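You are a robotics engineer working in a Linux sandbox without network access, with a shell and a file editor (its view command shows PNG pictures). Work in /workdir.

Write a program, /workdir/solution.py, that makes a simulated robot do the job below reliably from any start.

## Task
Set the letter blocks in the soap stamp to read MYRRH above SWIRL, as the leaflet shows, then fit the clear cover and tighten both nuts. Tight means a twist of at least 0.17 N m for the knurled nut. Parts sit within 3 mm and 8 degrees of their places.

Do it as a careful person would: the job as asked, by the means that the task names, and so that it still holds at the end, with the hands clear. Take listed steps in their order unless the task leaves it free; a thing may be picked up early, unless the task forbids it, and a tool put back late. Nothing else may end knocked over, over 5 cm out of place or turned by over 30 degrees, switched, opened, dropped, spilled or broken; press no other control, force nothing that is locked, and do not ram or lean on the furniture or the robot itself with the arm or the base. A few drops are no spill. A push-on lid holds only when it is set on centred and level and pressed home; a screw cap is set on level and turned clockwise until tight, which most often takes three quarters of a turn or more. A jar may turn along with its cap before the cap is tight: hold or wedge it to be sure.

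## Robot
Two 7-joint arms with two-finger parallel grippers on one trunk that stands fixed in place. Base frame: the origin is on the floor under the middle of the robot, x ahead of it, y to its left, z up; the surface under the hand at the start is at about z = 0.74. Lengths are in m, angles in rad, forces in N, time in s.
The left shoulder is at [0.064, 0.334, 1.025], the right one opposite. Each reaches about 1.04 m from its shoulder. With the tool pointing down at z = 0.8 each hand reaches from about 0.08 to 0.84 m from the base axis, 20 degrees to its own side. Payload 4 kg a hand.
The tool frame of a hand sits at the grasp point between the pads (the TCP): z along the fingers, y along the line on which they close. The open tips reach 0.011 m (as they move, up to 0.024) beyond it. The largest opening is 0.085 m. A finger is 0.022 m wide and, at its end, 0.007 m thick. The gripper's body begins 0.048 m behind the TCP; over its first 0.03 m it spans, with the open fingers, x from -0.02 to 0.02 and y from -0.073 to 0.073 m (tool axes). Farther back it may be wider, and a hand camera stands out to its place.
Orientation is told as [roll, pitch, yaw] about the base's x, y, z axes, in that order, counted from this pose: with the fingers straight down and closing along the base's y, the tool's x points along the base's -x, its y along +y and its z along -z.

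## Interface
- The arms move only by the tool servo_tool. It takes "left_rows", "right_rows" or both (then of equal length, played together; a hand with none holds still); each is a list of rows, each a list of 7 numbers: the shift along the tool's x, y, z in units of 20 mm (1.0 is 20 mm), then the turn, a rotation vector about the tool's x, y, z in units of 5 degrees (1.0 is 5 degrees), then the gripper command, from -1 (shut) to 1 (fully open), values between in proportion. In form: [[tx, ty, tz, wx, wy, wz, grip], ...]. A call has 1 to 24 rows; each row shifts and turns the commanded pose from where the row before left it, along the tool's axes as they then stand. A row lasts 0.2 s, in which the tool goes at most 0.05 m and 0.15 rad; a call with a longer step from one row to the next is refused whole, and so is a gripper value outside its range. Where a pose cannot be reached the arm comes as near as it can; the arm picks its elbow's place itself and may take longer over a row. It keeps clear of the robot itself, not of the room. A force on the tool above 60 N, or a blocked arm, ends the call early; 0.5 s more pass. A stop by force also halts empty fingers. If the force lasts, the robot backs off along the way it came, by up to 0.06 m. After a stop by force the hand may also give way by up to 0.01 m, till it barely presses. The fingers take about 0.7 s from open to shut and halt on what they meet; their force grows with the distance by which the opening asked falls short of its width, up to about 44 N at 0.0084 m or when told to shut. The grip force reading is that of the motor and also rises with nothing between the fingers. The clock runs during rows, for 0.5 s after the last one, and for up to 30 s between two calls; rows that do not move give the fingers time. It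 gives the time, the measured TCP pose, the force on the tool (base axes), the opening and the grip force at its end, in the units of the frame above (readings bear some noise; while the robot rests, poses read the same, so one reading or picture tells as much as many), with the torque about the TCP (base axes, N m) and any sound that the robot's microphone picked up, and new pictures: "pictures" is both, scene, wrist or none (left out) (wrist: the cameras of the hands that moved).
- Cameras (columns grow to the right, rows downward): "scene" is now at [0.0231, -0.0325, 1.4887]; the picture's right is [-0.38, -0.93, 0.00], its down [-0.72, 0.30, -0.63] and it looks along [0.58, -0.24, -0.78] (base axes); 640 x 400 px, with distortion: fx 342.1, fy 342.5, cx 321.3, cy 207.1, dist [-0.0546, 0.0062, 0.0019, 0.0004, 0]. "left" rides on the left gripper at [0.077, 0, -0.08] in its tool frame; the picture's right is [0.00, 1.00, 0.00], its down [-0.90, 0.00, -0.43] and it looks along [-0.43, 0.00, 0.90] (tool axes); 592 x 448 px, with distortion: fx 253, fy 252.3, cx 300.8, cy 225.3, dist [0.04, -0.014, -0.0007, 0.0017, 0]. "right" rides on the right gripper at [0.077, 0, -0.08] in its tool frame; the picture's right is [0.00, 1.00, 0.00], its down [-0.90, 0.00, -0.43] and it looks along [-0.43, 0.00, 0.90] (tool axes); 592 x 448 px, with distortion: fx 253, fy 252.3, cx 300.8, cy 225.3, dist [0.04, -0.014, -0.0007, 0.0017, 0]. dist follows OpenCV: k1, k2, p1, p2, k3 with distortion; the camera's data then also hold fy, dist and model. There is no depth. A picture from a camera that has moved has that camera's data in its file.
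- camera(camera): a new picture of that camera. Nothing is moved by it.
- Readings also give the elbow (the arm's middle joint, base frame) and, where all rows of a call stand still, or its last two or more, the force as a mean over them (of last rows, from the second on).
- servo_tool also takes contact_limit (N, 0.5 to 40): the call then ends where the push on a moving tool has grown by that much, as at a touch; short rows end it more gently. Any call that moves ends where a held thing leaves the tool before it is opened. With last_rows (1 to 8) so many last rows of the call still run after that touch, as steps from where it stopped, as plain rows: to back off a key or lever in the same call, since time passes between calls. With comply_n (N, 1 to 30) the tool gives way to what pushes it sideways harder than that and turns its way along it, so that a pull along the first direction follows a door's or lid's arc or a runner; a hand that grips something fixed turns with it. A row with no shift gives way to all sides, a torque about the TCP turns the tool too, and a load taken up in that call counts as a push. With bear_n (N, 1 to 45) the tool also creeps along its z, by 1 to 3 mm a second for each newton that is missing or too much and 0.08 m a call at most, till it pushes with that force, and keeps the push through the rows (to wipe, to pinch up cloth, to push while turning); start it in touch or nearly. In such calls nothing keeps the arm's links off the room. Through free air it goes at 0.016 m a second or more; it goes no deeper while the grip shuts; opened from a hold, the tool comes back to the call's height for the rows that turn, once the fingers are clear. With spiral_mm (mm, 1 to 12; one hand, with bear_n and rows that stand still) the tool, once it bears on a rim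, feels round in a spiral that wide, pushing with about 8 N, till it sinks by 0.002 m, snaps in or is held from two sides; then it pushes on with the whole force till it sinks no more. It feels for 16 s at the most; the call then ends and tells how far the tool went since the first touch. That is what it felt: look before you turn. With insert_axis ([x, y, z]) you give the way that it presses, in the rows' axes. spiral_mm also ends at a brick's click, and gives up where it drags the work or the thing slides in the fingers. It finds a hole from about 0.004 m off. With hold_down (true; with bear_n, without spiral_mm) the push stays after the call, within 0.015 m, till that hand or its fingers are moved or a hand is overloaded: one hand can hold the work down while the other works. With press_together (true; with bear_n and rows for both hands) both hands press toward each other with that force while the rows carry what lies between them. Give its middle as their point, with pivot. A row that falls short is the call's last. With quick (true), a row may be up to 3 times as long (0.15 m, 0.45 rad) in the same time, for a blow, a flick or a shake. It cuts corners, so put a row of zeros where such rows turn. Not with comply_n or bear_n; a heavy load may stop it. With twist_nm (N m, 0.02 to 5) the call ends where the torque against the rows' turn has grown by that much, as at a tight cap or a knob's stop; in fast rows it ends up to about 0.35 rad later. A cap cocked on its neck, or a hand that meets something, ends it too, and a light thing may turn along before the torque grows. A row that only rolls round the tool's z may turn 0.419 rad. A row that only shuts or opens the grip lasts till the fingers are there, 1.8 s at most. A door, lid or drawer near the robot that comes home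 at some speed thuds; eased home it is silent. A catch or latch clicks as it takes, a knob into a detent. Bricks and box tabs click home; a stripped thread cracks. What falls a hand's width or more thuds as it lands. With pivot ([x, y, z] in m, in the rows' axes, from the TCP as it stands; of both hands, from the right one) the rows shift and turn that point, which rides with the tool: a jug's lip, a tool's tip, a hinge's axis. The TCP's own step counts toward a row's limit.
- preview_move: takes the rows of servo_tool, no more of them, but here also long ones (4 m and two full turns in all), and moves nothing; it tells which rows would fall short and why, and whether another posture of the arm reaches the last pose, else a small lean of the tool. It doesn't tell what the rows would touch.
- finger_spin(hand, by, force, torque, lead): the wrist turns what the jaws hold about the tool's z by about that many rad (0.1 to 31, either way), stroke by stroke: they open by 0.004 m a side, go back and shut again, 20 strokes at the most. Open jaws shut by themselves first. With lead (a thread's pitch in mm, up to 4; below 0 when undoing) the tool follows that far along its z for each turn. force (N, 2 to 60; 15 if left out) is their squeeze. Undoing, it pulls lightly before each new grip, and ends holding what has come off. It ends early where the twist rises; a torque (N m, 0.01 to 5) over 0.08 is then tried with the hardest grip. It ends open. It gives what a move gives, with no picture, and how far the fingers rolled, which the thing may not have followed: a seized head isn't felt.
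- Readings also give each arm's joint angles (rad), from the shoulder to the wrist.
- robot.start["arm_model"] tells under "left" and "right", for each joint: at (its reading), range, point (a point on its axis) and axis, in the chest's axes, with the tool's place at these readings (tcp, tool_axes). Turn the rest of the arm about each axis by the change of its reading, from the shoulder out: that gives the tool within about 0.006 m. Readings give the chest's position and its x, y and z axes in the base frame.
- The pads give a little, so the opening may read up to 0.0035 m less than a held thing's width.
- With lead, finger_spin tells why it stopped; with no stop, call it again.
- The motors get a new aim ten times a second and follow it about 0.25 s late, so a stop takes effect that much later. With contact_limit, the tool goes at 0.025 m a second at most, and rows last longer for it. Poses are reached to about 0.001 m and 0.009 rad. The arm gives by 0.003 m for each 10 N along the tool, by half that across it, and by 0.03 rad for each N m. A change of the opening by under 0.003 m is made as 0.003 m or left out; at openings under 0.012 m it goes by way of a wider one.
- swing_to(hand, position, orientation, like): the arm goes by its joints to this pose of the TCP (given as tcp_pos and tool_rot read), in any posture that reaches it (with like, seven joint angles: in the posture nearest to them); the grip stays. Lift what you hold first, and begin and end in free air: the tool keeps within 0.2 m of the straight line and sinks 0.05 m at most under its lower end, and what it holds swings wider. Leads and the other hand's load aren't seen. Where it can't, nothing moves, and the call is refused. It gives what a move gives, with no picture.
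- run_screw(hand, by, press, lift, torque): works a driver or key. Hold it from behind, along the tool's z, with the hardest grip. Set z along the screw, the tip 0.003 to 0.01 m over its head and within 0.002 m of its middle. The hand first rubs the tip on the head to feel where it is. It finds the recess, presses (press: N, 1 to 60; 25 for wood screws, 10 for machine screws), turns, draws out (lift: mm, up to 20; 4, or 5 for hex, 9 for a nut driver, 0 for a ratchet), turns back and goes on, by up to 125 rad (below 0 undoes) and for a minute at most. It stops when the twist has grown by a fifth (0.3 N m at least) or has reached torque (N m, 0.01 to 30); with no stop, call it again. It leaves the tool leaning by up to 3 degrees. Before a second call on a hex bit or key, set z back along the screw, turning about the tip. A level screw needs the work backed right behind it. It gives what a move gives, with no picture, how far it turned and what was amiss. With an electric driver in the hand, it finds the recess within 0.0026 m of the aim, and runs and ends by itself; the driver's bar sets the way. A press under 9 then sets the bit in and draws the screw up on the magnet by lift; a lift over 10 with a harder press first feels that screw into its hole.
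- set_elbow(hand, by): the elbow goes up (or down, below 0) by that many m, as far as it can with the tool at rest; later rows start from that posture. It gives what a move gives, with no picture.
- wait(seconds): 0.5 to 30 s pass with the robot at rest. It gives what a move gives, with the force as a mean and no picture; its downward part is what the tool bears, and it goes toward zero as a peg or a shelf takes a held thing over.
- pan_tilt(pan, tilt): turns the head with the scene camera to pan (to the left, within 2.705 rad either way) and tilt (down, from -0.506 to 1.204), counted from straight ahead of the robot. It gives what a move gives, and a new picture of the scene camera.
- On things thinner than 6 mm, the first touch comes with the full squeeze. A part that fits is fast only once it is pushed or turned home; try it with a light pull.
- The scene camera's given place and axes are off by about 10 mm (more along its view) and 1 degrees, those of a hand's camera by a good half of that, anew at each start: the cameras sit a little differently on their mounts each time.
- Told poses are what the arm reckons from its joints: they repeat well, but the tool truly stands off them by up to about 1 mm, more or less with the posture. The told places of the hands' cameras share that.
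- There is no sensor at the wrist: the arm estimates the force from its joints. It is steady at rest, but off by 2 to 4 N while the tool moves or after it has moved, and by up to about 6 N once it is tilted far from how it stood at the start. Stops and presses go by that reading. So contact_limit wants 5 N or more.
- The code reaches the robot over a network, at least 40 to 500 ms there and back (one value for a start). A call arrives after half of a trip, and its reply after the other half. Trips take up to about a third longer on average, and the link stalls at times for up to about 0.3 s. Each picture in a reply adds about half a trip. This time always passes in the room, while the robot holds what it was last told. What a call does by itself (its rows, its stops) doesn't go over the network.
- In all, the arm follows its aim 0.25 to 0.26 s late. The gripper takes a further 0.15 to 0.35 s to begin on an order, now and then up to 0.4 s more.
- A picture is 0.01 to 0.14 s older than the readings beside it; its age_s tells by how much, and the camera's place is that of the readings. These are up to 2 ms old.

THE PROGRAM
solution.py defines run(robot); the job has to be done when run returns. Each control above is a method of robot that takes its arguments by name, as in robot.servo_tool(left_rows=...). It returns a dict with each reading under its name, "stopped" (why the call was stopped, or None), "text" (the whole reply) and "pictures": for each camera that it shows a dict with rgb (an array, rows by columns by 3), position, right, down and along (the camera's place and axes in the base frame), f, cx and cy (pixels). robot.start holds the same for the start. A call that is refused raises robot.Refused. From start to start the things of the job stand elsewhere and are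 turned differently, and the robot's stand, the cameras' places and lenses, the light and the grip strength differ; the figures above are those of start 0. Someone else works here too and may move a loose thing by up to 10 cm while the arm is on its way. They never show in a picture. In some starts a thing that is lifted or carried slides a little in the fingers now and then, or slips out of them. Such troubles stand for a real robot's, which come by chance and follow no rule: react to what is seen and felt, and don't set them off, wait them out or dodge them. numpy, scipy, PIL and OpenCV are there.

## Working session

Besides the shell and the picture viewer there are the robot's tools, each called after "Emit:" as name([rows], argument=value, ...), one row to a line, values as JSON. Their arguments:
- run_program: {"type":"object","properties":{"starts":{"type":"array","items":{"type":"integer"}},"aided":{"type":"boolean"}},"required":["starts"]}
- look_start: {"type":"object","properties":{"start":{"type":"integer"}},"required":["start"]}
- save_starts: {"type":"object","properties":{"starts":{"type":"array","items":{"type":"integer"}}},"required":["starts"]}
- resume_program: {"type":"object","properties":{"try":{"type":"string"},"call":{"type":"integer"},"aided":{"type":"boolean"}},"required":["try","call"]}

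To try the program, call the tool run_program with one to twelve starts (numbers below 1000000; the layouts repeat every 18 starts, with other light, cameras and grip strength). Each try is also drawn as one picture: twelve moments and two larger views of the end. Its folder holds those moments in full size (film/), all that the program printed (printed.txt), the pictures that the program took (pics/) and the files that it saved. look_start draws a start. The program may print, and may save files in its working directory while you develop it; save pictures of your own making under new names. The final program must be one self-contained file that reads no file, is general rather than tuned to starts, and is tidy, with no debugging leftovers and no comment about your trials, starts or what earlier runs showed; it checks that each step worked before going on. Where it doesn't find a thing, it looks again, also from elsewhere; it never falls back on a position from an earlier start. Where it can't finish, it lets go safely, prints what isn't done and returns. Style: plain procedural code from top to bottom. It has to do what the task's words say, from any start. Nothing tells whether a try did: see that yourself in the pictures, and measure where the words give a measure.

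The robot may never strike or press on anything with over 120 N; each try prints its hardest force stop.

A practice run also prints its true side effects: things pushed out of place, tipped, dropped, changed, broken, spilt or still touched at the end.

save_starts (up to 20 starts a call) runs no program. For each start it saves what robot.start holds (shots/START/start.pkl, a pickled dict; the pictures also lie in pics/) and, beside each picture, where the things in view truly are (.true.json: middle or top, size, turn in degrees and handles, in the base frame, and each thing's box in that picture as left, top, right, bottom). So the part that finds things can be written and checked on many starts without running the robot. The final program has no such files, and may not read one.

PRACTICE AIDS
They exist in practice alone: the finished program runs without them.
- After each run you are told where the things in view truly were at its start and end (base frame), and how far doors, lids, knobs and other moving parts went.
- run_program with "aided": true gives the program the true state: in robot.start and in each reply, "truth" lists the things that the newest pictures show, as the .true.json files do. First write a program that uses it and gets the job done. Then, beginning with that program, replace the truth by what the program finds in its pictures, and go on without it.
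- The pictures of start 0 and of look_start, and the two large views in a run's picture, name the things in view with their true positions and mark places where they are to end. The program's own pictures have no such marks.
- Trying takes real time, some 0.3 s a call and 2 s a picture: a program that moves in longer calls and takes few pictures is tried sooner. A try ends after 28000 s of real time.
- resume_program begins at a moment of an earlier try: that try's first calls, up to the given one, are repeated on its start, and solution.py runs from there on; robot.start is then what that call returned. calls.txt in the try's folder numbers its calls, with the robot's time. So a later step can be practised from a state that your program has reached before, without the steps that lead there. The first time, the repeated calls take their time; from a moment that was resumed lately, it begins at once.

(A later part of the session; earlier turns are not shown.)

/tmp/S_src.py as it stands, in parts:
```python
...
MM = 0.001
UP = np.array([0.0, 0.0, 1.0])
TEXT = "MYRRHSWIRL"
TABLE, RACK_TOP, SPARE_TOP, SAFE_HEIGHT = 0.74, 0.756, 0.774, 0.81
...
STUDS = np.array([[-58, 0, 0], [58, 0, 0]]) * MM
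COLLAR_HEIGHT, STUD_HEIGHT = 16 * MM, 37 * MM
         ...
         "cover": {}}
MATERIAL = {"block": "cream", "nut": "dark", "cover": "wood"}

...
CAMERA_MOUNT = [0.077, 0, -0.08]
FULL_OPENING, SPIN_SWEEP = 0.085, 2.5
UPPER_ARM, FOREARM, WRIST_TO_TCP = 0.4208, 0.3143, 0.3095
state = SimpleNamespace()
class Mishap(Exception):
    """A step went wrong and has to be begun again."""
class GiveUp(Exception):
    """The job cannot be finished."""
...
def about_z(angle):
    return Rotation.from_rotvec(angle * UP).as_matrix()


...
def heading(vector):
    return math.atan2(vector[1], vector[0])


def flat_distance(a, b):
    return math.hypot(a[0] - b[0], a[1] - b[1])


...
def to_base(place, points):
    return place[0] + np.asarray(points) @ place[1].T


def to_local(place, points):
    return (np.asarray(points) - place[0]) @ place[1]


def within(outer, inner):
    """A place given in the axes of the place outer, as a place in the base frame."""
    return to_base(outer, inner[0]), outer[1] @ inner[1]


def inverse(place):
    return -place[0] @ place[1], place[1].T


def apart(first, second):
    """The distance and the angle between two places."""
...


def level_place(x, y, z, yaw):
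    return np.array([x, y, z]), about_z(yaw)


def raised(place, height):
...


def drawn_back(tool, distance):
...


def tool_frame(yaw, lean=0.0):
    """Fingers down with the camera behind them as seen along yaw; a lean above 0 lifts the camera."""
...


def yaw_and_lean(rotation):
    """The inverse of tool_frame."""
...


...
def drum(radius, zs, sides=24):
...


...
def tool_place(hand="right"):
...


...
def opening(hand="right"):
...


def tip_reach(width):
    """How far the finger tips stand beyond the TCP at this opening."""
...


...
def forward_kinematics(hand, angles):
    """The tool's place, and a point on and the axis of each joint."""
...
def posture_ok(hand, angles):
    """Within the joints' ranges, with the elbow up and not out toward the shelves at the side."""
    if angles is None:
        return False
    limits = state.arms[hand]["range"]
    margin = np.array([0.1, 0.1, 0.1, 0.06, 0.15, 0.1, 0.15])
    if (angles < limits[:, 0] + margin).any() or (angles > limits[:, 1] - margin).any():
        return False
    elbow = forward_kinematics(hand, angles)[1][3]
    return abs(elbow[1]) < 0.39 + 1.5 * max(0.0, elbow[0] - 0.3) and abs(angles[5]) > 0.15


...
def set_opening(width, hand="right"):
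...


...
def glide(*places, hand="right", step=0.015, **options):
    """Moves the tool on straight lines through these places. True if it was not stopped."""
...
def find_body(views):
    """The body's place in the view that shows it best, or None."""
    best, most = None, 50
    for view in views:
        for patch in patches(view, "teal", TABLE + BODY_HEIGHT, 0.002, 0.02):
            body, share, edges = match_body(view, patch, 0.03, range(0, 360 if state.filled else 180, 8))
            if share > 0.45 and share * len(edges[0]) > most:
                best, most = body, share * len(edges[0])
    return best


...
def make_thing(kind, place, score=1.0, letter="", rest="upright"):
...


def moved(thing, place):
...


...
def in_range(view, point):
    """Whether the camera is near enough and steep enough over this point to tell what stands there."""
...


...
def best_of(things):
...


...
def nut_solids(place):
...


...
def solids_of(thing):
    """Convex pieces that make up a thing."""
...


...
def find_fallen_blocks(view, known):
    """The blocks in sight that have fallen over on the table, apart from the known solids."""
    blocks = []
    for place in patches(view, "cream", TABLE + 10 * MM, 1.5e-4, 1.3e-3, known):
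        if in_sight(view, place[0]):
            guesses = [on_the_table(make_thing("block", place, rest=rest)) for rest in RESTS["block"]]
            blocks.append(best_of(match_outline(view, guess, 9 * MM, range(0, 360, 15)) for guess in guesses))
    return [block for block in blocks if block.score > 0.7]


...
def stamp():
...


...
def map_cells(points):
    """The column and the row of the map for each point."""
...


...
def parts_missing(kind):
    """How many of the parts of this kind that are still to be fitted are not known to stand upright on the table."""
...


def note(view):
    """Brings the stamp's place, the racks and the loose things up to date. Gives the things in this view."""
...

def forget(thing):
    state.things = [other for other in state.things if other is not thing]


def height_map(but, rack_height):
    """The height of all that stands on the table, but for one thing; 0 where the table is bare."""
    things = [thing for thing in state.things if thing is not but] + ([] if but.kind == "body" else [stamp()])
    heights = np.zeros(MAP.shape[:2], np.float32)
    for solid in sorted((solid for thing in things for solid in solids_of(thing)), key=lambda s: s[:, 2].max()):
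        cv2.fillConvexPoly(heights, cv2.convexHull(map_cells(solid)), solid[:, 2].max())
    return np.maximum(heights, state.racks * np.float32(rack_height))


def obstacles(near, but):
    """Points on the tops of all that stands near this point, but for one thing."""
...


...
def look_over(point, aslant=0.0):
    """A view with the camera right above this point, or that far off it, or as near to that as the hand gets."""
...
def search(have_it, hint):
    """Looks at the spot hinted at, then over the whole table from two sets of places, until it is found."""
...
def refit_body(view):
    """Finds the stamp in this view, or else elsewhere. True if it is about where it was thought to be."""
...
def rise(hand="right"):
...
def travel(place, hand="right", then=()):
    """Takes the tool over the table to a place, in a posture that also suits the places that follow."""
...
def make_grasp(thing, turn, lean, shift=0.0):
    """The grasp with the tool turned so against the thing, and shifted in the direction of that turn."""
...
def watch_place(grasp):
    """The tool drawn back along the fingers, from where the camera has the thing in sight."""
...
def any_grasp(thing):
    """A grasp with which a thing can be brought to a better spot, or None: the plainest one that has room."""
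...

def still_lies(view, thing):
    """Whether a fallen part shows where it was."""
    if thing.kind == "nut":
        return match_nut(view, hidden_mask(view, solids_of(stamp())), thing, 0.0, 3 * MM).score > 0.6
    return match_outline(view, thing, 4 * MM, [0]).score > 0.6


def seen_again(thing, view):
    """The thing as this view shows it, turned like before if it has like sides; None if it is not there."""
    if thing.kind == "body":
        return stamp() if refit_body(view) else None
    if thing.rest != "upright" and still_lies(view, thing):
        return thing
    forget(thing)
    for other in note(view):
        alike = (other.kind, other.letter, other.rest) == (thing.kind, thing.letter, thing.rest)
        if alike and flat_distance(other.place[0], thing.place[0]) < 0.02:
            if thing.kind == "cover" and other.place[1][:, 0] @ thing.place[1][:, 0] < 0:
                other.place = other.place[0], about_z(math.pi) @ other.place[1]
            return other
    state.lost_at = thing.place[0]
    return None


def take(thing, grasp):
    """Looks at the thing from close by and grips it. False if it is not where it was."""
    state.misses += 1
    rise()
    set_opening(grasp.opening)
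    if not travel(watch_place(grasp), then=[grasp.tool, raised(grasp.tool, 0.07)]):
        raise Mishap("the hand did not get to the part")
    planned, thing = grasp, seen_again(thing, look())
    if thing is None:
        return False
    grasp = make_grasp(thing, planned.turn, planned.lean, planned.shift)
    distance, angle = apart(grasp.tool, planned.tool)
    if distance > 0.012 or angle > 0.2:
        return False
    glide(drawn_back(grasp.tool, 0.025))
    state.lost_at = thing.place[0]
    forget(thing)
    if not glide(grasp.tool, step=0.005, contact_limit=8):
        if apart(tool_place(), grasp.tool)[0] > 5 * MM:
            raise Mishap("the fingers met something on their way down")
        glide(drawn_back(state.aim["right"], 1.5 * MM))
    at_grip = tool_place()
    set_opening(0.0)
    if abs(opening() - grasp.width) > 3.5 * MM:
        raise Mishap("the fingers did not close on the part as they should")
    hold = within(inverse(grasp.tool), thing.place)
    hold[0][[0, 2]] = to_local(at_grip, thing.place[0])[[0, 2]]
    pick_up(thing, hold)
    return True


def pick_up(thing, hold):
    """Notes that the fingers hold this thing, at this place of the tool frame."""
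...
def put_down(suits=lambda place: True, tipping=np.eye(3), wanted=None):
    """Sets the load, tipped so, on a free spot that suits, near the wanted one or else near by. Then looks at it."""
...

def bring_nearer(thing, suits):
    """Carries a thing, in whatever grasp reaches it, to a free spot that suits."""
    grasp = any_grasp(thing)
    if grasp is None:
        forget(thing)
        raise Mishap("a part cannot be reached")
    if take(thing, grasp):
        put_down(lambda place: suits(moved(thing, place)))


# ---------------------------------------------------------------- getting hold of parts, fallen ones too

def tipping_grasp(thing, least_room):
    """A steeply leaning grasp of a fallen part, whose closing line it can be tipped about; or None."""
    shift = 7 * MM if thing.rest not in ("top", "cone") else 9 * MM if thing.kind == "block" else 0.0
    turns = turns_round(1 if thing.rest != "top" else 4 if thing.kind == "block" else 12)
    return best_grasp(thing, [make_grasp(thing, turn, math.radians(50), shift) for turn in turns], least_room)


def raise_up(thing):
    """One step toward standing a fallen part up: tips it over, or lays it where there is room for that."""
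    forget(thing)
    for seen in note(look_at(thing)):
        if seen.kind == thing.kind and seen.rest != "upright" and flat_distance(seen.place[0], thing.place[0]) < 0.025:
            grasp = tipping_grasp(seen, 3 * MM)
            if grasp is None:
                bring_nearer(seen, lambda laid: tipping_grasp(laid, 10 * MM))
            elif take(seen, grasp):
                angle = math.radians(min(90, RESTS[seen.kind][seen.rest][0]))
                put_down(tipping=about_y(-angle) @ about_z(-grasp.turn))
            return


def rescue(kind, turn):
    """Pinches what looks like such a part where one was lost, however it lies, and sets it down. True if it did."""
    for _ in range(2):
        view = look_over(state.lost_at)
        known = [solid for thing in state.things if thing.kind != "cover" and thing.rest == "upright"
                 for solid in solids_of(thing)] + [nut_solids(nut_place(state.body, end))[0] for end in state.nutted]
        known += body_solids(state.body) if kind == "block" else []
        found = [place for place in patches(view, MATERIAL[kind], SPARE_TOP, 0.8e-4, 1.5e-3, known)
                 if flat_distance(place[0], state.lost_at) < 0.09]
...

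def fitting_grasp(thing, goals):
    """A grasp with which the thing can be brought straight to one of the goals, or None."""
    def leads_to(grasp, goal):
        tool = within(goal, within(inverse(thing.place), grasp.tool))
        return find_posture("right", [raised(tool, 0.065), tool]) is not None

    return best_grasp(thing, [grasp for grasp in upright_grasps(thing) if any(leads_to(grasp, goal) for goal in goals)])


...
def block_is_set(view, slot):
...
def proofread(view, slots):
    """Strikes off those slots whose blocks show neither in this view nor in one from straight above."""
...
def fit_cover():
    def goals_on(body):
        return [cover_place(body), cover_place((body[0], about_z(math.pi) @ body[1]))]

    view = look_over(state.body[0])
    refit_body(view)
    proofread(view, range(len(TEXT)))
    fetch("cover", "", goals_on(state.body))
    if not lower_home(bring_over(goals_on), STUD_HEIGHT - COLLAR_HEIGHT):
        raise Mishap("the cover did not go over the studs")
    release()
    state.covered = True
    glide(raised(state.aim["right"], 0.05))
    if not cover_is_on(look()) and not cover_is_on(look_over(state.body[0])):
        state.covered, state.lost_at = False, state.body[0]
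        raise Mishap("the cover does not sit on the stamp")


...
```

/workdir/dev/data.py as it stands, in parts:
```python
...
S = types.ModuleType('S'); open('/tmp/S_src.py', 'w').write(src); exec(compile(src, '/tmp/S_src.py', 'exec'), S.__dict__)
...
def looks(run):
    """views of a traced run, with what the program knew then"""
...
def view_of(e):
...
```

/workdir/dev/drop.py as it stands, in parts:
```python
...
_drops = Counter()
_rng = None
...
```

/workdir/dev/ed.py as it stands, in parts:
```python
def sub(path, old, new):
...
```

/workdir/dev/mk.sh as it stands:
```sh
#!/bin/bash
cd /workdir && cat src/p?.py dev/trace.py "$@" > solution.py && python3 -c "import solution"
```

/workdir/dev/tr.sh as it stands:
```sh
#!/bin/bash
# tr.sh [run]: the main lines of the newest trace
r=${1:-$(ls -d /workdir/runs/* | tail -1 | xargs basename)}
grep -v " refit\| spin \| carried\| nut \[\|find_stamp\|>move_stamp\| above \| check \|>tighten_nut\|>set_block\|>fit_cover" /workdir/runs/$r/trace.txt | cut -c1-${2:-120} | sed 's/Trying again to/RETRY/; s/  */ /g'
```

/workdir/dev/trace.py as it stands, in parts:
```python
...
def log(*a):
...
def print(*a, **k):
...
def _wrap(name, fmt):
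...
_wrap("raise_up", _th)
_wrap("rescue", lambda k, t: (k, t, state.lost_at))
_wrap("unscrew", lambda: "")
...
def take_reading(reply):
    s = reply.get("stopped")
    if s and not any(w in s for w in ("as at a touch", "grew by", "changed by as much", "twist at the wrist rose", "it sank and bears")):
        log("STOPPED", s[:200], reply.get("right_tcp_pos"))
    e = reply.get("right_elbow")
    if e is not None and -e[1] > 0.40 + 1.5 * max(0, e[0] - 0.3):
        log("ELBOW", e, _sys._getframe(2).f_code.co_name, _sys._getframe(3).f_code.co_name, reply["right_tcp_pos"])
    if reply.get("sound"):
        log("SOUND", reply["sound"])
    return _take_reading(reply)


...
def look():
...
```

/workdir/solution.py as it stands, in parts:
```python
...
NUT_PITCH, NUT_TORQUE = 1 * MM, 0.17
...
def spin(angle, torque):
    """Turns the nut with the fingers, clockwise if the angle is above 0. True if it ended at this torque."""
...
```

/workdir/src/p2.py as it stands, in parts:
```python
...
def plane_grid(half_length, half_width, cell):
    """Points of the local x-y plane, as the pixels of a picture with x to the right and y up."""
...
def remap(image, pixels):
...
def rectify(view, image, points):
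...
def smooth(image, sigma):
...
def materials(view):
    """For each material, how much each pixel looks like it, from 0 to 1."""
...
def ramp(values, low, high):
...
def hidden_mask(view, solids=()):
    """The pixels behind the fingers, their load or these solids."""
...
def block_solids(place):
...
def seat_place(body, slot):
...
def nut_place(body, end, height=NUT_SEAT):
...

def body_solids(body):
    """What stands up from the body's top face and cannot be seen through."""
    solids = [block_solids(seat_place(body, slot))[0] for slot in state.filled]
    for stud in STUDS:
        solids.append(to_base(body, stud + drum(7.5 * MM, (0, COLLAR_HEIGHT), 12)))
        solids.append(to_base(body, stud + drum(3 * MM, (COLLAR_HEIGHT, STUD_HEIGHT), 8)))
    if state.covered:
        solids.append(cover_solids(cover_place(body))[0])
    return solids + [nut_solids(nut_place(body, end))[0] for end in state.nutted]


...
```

View /tmp/v.png

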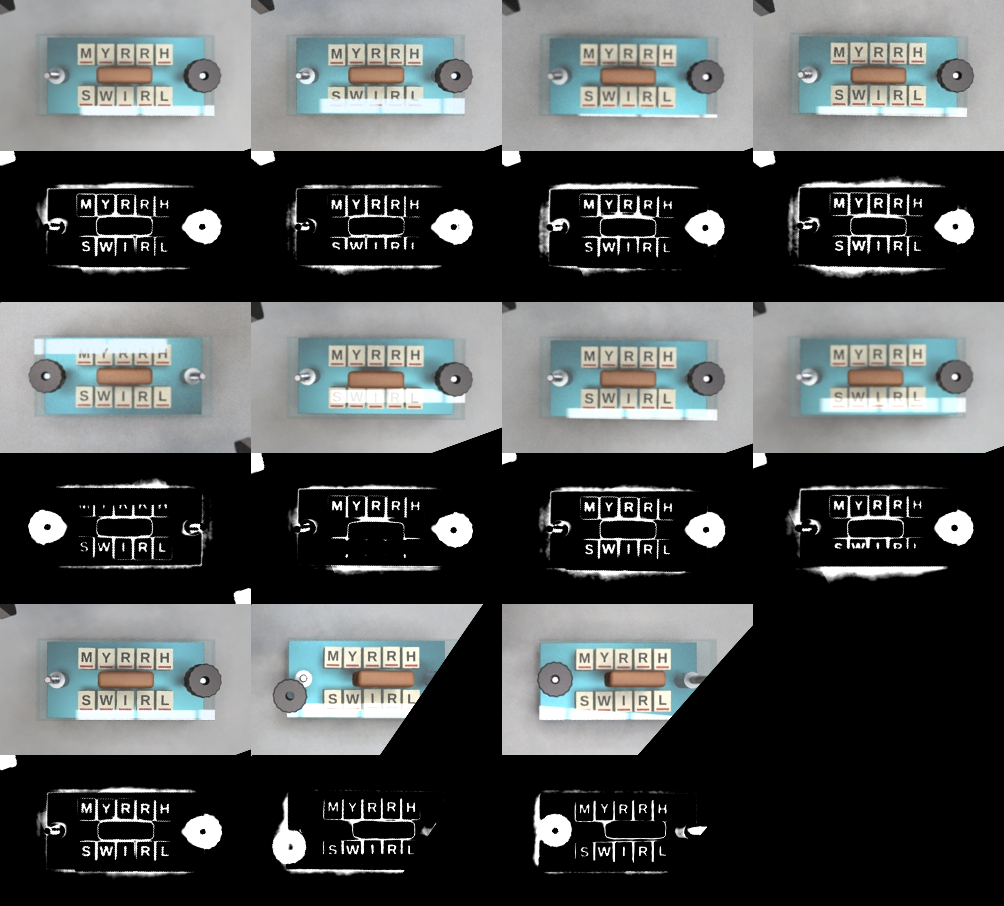

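```bash
cd /workdir/dev; cat ed.py; python3 - <<'E'
from ed import sub, between
import re
def cut(p, start, end, new):
    f=f'/workdir/src/{p}.py'; s=open(f).read(); i=s.index(start); j=s.index(end,i); open(f,'w').write(s[:i]+new+s[j:])
sub('p1','MATERIAL = {"block": "cream", "nut": "dark", "cover": "wood"}','MATERIAL = {"block": "cream", "spare": "cream", "nut": "dim", "cover": "wood"}')
sub('p1','''    """Within the joints' ranges, with the elbow up and not out toward the shelves at the side."""''',
 '''    """Within the joints' ranges, with the wrist off the trunk and the elbow not out toward the shelves at the side."""''')
sub('p1','''    elbow = forward_kinematics(hand, angles)[1][3]
    return abs(elbow[1]) < 0.39 + 1.5 * max(0.0, elbow[0] - 0.3) and abs(angles[5]) > 0.15
''','''    elbow, wrist = forward_kinematics(hand, angles)[1][[3, 5]]
    return (abs(elbow[1]) < 0.39 + 1.5 * max(0.0, elbow[0] - 0.3) and abs(angles[5]) > 0.15
            and flat_distance(wrist, state.chest) > 0.29)
''')
sub('p3','''            if share > 0.45 and share * len(edges[0]) > most:''','''            if share > 0.45 and share * len(edges[0]) > most and in_range(view, body[0]):''')
sub('p4','if block.score > 0.7]','if block.score > 0.81]')
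sub('p2','''    solids = [block_solids(seat_place(body, slot))[0] for slot in state.filled]
    for stud in STUDS:
        solids.append(to_base(body, stud + drum(7.5 * MM, (0, COLLAR_HEIGHT), 12)))
        solids.append(to_base(body, stud + drum(3 * MM, (COLLAR_HEIGHT, STUD_HEIGHT), 8)))
''','''    solids = [block_solids(seat_place(body, slot))[0] for slot in state.filled] + stud_solids(body)
''')
sub('p2','''def body_solids(body):''','''def stud_solids(body):
    parts = drum(7.5 * MM, (0, COLLAR_HEIGHT), 12), drum(3 * MM, (COLLAR_HEIGHT, STUD_HEIGHT), 8)
    return [to_base(body, stud + part) for stud in STUDS for part in parts]


def body_solids(body):''')
cut('p6','def still_lies','    forget(thing)\n    for other in note(view)','''def seen_again(thing, view):
    """The thing as this view shows it, turned like before if it has like sides; None if it is not there."""
    if thing.kind == "body":
        return stamp() if refit_body(view) else None
''')
cut('p6','def take(thing, grasp):','    at_grip = tool_place()','''def take(thing, grasp):
    """Grips a thing, an upright one after a look from close by. False if it was not as expected."""
    state.misses += 1
    rise()
    set_opening(grasp.opening)
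    if not travel(watch_place(grasp), then=[grasp.tool, raised(grasp.tool, 0.07)]):
        raise Mishap("the hand did not get to the part")
    if thing.rest == "upright":
        planned, thing = grasp, seen_again(thing, look())
        if thing is None:
            return False
        grasp = make_grasp(thing, planned.turn, planned.lean, planned.shift)
        distance, angle = apart(grasp.tool, planned.tool)
        if distance > 0.012 or angle > 0.2:
            return False
    glide(drawn_back(grasp.tool, 0.025))
    state.lost_at = thing.place[0]
    forget(thing)
    if not glide(grasp.tool, step=0.005, contact_limit=8):
        blocked = apart(tool_place(), grasp.tool)[0] > 5 * MM
        glide(drawn_back(state.aim["right"], 1.5 * MM))
        if blocked and thing.kind != "body" and shift_blindly(thing.kind):
            return False
        if blocked:
            raise Mishap("the fingers met something on their way down")
''')
sub('p6','''def bring_nearer(thing, suits):
    """Carries a thing, in whatever grasp reaches it, to a free spot that suits."""
    grasp = any_grasp(thing)
    if grasp is None:
        forget(thing)
        raise Mishap("a part cannot be reached")
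    if take(thing, grasp):
        put_down(lambda place: suits(moved(thing, place)))
''','''def bring_nearer(thing, suits):
    """Carries a thing, in whatever grasp reaches it, to a free spot that suits."""
    grasp = any_grasp(thing)
    if grasp is None:
        forget(thing)
        state.lost_at = thing.place[0]
        if not pinch(thing.kind, thing.place[0], heading(thing.place[1][:, 0])):
            raise Mishap("a part cannot be reached")
    elif take(thing, grasp):
        put_down(lambda place: suits(moved(thing, place)))


def shift_blindly(kind):
    """Closes the fingers on a part that lies in an unknown way, and sets it down on a free spot. True if it did."""
    width = opening()
    set_opening(0.0)
    log("pinched", tool_place()[0].round(4), opening())
    if opening() < 8 * MM:
        set_opening(width)
        return False
    tips = to_base(tool_place(), tip_reach(opening()) * UP)
    place = tips + (0 if kind == "cover" else 0.012) * UP, about_z(yaw_and_lean(tool_place()[1])[0])
    pick_up(make_thing(kind, None), within(inverse(tool_place()), place))
    glide(raised(state.aim["right"], 0.035), step=0.005)
    put_down()
    return True


def pinch(kind, point, yaw):
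    """Feels for a part at this point, as low down as the known things round it allow. True if it was set aside."""
    state.misses += 1
    points, tools = obstacles(point, None), []
    for turn, shift in itertools.product(np.radians([0, 180, 90, 270, 45, 135, 225, 315]), (0, 8 * MM, -8 * MM)):
        spot = within(level_place(*point[:2], 0, yaw + turn), level_place(shift, 0, 0, 0))
        swept = (np.abs(to_local(spot, points)[:, :2]) < [0.0135, PINCH_OPENING / 2 + 0.01]).all(1)
        floor = points[swept, 2].max(initial=TABLE)
        tools.append((spot[0] + (floor + 2.5 * MM + tip_reach(0.0)) * UP, tool_frame(yaw + turn)))
    rise()
    set_opening(PINCH_OPENING)
    for tool in sorted(tools[:6] if kind == "cover" else tools, key=lambda tool: round(tool[0][2], 3)):
        if travel(raised(tool, 0.08), then=[tool]):
            log("pinch", tool[0].round(4), np.degrees(yaw_and_lean(tool[1])[0]).round())
            if not glide(tool, step=0.005, contact_limit=6):
                glide(raised(state.aim["right"], 3 * MM))
            return shift_blindly(kind)
    return False
''')
sub('p6','''            grasp = tipping_grasp(seen, 3 * MM)
''','''            grasp = tipping_grasp(seen, 3 * MM) if state.misses < 2 else None
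''')
cut('p6','def rescue(kind, turn):','def fitting_grasp','''def look_alikes(view, kind):
    """The solids of the known things that are of much the same colour as parts of this kind."""
    solids = [solid for thing in state.things if MATERIAL[thing.kind] == MATERIAL[kind] for solid in solids_of(thing)]
    if kind == "block":
        solids += stud_solids(state.body)
        solids += [block_solids(seat_place(state.body, slot))[0] for slot in state.filled if block_is_set(view, slot)]
    return solids + [solid for end in state.nutted for solid in nut_solids(nut_place(state.body, end))]


def find_stray(view, kind, near):
    """The middle and the heading of the densest patch near by that looks like such a part, however it lies; or None."""
    grid = plane_grid(0.09, 0.09, MM) + [*near[:2], SPARE_TOP]
    image = rectify(view, materials(view)[MATERIAL[kind]] * (1 - hidden_mask(view, look_alikes(view, kind))), grid)
    density = smooth(image * (1 - (kind == "cover") * remap(state.racks, map_cells(grid))), 7)
    peak = grid.reshape(-1, 3)[density.argmax()]
    log("stray", peak.round(3), density.max().round(2))
    if density.max() < (0.42 if kind == "nut" else 0.27):
        return None
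    _, labels = cv2.connectedComponents((smooth(image, 1.5) > 0.4).astype(np.uint8))
    distances = np.linalg.norm(grid - peak, axis=2)
    points = grid[(labels == np.bincount(labels[(labels > 0) & (distances < 0.012)]).argmax()) & (distances < 0.02)]
    return peak, min(np.radians(range(0, 180, 5)), key=lambda yaw: np.ptp(points @ about_z(yaw)[:, 1]))


def rescue(kind, have_it):
    """Looks where a part was lost, and sets it aside if it lies on or against something. True if that helped."""
    for _ in range(2):
        view = look_over(state.lost_at)
        note(view)
        stray = None if have_it() else find_stray(view, kind, state.lost_at)
        if stray is None:
            return have_it()
        state.lost_at = stray[0]
    return pinch(kind, stray[0], stray[1] + state.misses // 2 * math.pi / 4 * (kind != "cover"))


def gather(kind):
    """Sees to it that all parts of a kind that are still to be fitted are known, and stand upright on the table."""
    def fallen():
        return [thing for thing in state.things if thing.kind == kind and thing.rest != "upright"]

    def have_it():
        return bool(fallen()) or not parts_missing(kind)

    for _ in range(15):
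        if not parts_missing(kind):
            return
        hint = state.body[0] if state.lost_at is None else state.lost_at
        if fallen():
            raise_up(best_of(fallen()))
        elif state.lost_at is None or not any(rescue(kind, have_it) for _ in range(3)):
            search(have_it, hint)
            state.lost_at = hint
    raise GiveUp(f"a {kind} was not found")


''')
sub('p1','FULL_OPENING, SPIN_SWEEP = 0.085, 2.5','FULL_OPENING, PINCH_OPENING, SPIN_SWEEP = 0.085, 0.04, 2.5')
sub('p5','''    things = [thing for thing in state.things if thing is not but] + ([] if but.kind == "body" else [stamp()])
''','''    things = [thing for thing in state.things if thing is not but] + ([] if but and but.kind == "body" else [stamp()])
''')
sub('p7','''    view = look_over(state.body[0])
    refit_body(view)
    proofread(view, range(len(TEXT)))
''','''    gather("cover")
    view = look_over(state.body[0])
    refit_body(view)
    proofread(view, range(len(TEXT)))
''')
f='/workdir/dev/trace.py'; s=open(f).read()
s=s.replace('_wrap("rescue", lambda k, t: (k, t, state.lost_at))','_wrap("rescue", lambda k, t: (k, state.lost_at.round(3)))').replace('-e[1] > 0.40 +','-e[1] > 0.52 +')
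open(f,'w').write(s)
f='/workdir/dev/tr.sh'; s=open(f).read(); s=s.replace(r'\| nut \[',r'\|[0-9] nut \['); open(f,'w').write(s)
E
cat > t33.py <<'E'
from data import *
for run,t0,kind in (('035_start9',347,'block'),('035_start4',314,'block'),('035_start6',582,'block'),('035_start2',342,'block'),('035_start7',1190,'nut'),('035_start0',803,'nut'),('035_start5',0,'cover')):
    L=[e for e in looks(run) if e['clock']>t0 and 'look_over<do_the' in e['who']]
    for e in L[:1] if t0 else L[-3:]:
        v=view_of(e); S.state.racks[:]=0; S.log=lambda *a: a[0]=='stray' and print('  ',*a)
        r=S.find_stray(v,kind,v['position'])
        print(run,e['clock'],r and ((S.to_local(e['body'],r[0])*1e3).round(),round(np.degrees(r[1]-S.heading(e['body'][1][:,0]))%180)))
print('false ones')
for k in range(8,17):
    run=f'032_start{k}'
    for e in [e for e in looks(run) if 'look_over<fit_cover' in e['who'] or (e['nutted'] and 'look_over' in e['who'] and not e['load'])][:2]:
        v=view_of(e); S.state.racks[:]=0; kind='nut' if e['nutted'] else 'block'
        S.log=lambda *a: a[0]=='stray' and print(kind,a[2],end='; ')
        S.find_stray(v,kind,v['position'])
E
python3 t33.py
```

```text
def sub(path, old, new):
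    path = '/workdir/src/' + path + '.py'
    s = open(path).read(); assert s.count(old) == 1, (path, old, s.count(old)); open(path, 'w').write(s.replace(old, new))
def between(path, first, last, new):
    path = '/workdir/src/' + path + '.py'
    s = open(path).read(); a = s.index(first); b = s.index(last, a) if last else len(s); open(path, 'w').write(s[:a] + new + s[b:])
   stray [ 0.357 -0.094  0.774] 0.17
035_start9 356.2 None
   stray [ 0.556 -0.409  0.774] 0.3
035_start4 320.1 (array([ 1., 18., 16.]), 90)
   stray [ 0.51  -0.285  0.774] 0.49
035_start6 589.9 (array([ 33., -25.,  16.]), 91)
   stray [ 0.433 -0.445  0.774] 0.4
035_start2 348.3 (array([33., 20., 16.]), 89)
   stray [ 0.399 -0.291  0.774] 0.86
035_start7 1196.6 (array([-71., -13.,  16.]), 90)
   stray [ 0.391 -0.296  0.774] 0.83
035_start0 815.2 (array([-60.,   0.,  16.]), 90)
   stray [ 0.582 -0.509  0.774] 0.31
035_start5 629.3 (array([ 6., 85., 16.]), 21)
   stray [ 0.635 -0.52   0.774] 0.98
035_start5 726.7 (array([-50.,  75.,  16.]), 22)
   stray [ 0.643 -0.543  0.774] 1.0
035_start5 739.6 (array([-65.,  93.,  16.]), 22)
false ones
block 0.02; nut 0.32; block 0.0; block 0.0; block 0.01; nut 0.38; block 0.0; nut 0.38; block 0.27; nut 0.28; block 0.0; nut 0.33; block 0.0; nut 0.33; block 0.01; nut 0.46; block 0.01; nut 0.31; 
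```

```bash
cd /workdir/dev; python3 - <<'E'
from ed import sub
sub('p2','''        bright = ramp(relative, 1.12, 1.28) * ramp(warm + 0.2 * view["overexposed"], -0.01, 0.02)
''','''        bright = np.maximum(ramp(relative, 1.12, 1.28) * ramp(warm, -0.01, 0.02), view["overexposed"])
''')
sub('p2','ramp(smooth(view["rgb"].max(2), 0.8), 243, 252)','ramp(smooth(view["rgb"][..., :2].min(2), 0.8), 235, 250)')
sub('p6','''    density = smooth(image * (1''','''    if kind == "block":
        image = cv2.morphologyEx(image, cv2.MORPH_CLOSE, np.ones((11, 11), np.uint8))
    density = smooth(image * (1''')
sub('p6','(0.42 if kind == "nut" else 0.27)','0.42')
E
python3 t33.py; python3 t30.py
```

```text
   stray [ 0.358 -0.094  0.774] 0.41
035_start9 356.2 None
   stray [ 0.556 -0.408  0.774] 0.47
035_start4 320.1 (array([-0., 18., 16.]), 90)
   stray [ 0.509 -0.284  0.774] 0.54
035_start6 589.9 (array([ 32., -26.,  16.]), 91)
   stray [ 0.433 -0.445  0.774] 0.43
035_start2 348.3 (array([33., 20., 16.]), 89)
   stray [ 0.399 -0.291  0.774] 0.86
035_start7 1196.6 (array([-71., -13.,  16.]), 90)
   stray [ 0.391 -0.296  0.774] 0.83
035_start0 815.2 (array([-60.,   0.,  16.]), 90)
   stray [ 0.582 -0.509  0.774] 0.31
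035_start5 629.3 None
   stray [ 0.635 -0.52   0.774] 0.98
035_start5 726.7 (array([-50.,  75.,  16.]), 22)
   stray [ 0.643 -0.543  0.774] 1.0
035_start5 739.6 (array([-65.,  93.,  16.]), 22)
false ones
block 0.08; nut 0.32; block 0.0; block 0.0; block 0.02; nut 0.38; block 0.0; nut 0.38; block 0.57; nut 0.28; block 0.0; nut 0.33; block 0.0; nut 0.33; block 0.04; nut 0.46; block 0.01; nut 0.31; 
```

View /tmp/v.png

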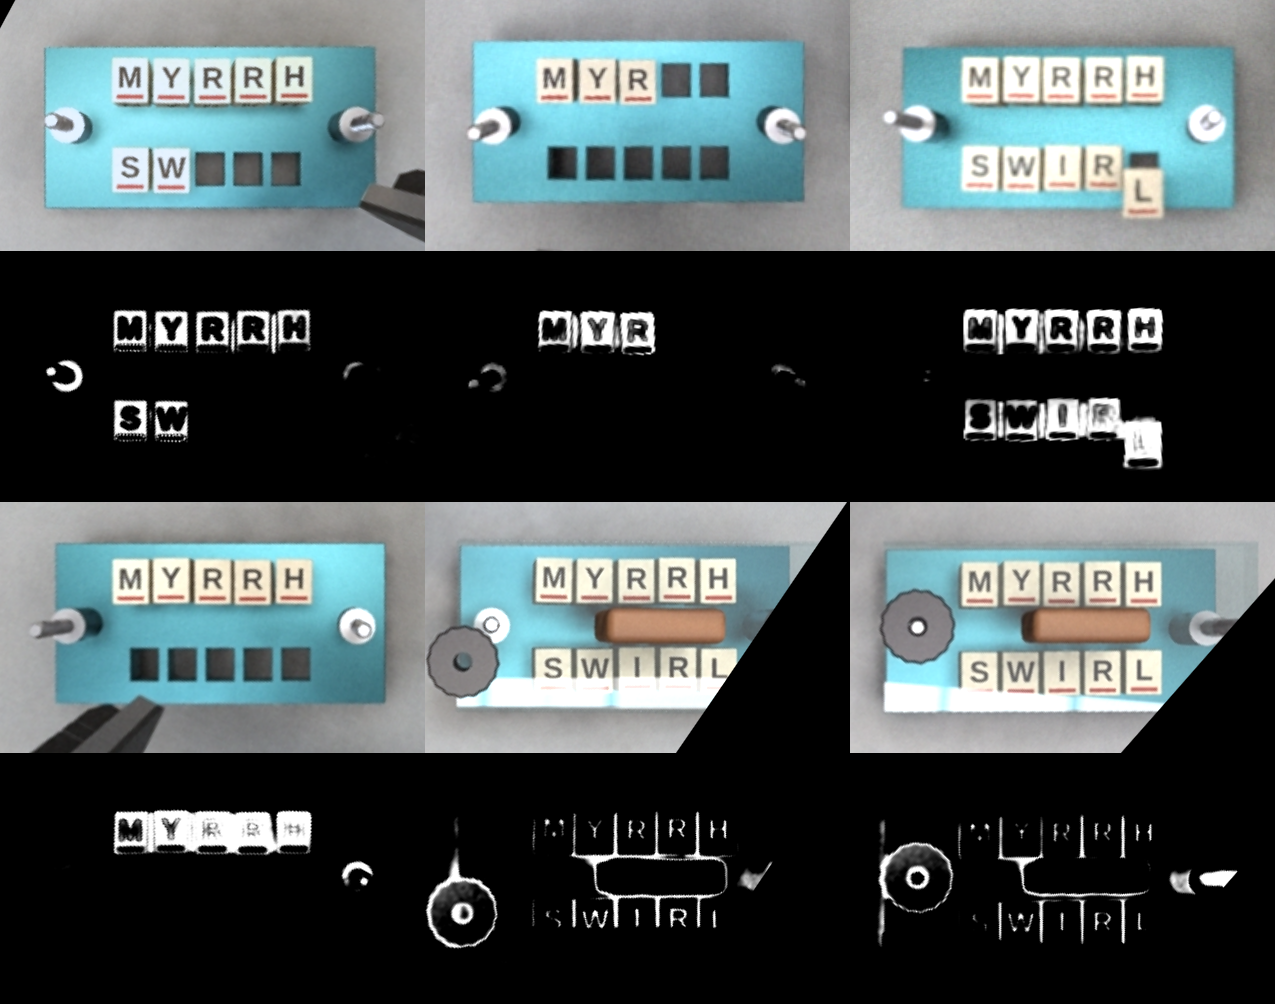

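```bash
cd /workdir/dev; cat > t34.py <<'E'
from data import *
ims=[]
for k in range(8,17):
    run=f'032_start{k}'
    for e in [e for e in looks(run) if 'look_over<fit_cover' in e['who']][:1]:
        v=view_of(e); S.state.racks[:]=0; d=[]
        S.log=lambda *a: a[0]=='stray' and d.append(a[2])
        S.find_stray(v,'block',v['position'])
        if d[0]>0.05:
            a=(v['rgb']*170).clip(0,255).astype(np.uint8); m=(S.materials(v)['cream']*(1-S.hidden_mask(v,S.look_alikes(v,'block')))*255).astype(np.uint8)
            ims.append(np.hstack([a,np.dstack([m]*3)])[:330])
Image.fromarray(np.vstack(ims)).save('/tmp/v.png')
E
python3 t34.py
```

```text
(no output)
```

View /tmp/v.png

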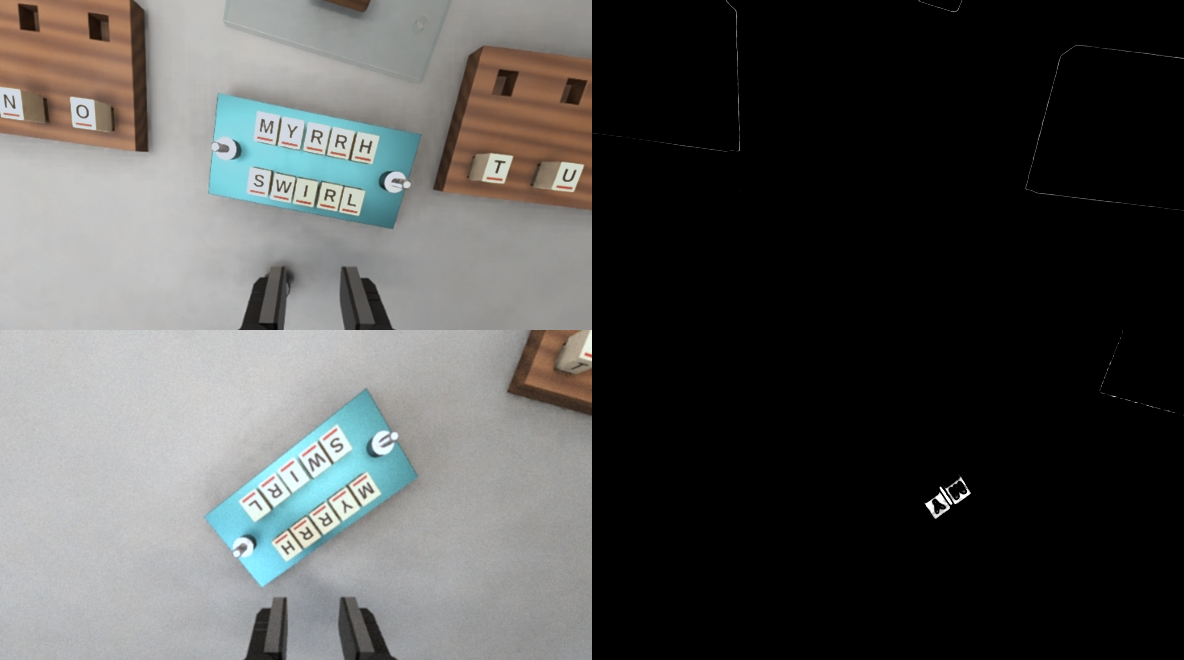

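```bash
cd /workdir/dev; cat /tmp/cfg.py; python3 - <<'E'
from ed import sub
sub('p6','if density.max() < 0.42:','if density.max() < (0.3 if kind == "block" else 0.42):')
E
cat >> drop.py <<'E'


_run_down = run_down


def run_down(tool):
    if globals().get("JAM") and not _drops["jam"] and _rng.random() < JAM:
        _drops["jam"] += 1
        log("FORCED JAM")
        spin(4 * math.pi, 1.1 * NUT_TORQUE)
        return False
    return _run_down(tool)
E
cat > /tmp/cfg.py <<'E'

SEED = 5
JAM = 0.25
DROPS = {"block": (1, 0.3, (0.3, 1.05)), "cover": (1, 0.5, (0.3, 1.05)), "nut": (1, 0.5, (0.4, 1.05)), "body": (1, 0.2, (0.2, 0.9))}
E
cd ..; dev/mk.sh /tmp/cfg.py dev/drop.py; python3 -c "import ast;ast.parse(open('solution.py').read())"; awk 'length>120' src/p?.py | grep -v "log("
```

```text
SEED = 3
DROPS = {"nut": (1, 1.0, (0.5, 1.1)), "block": (1, 0.25, (0.3, 1.1)), "cover": (1, 0.8, (0.2, 1.1)), "body": (1, 0.3, (0.2, 0.9))}
```

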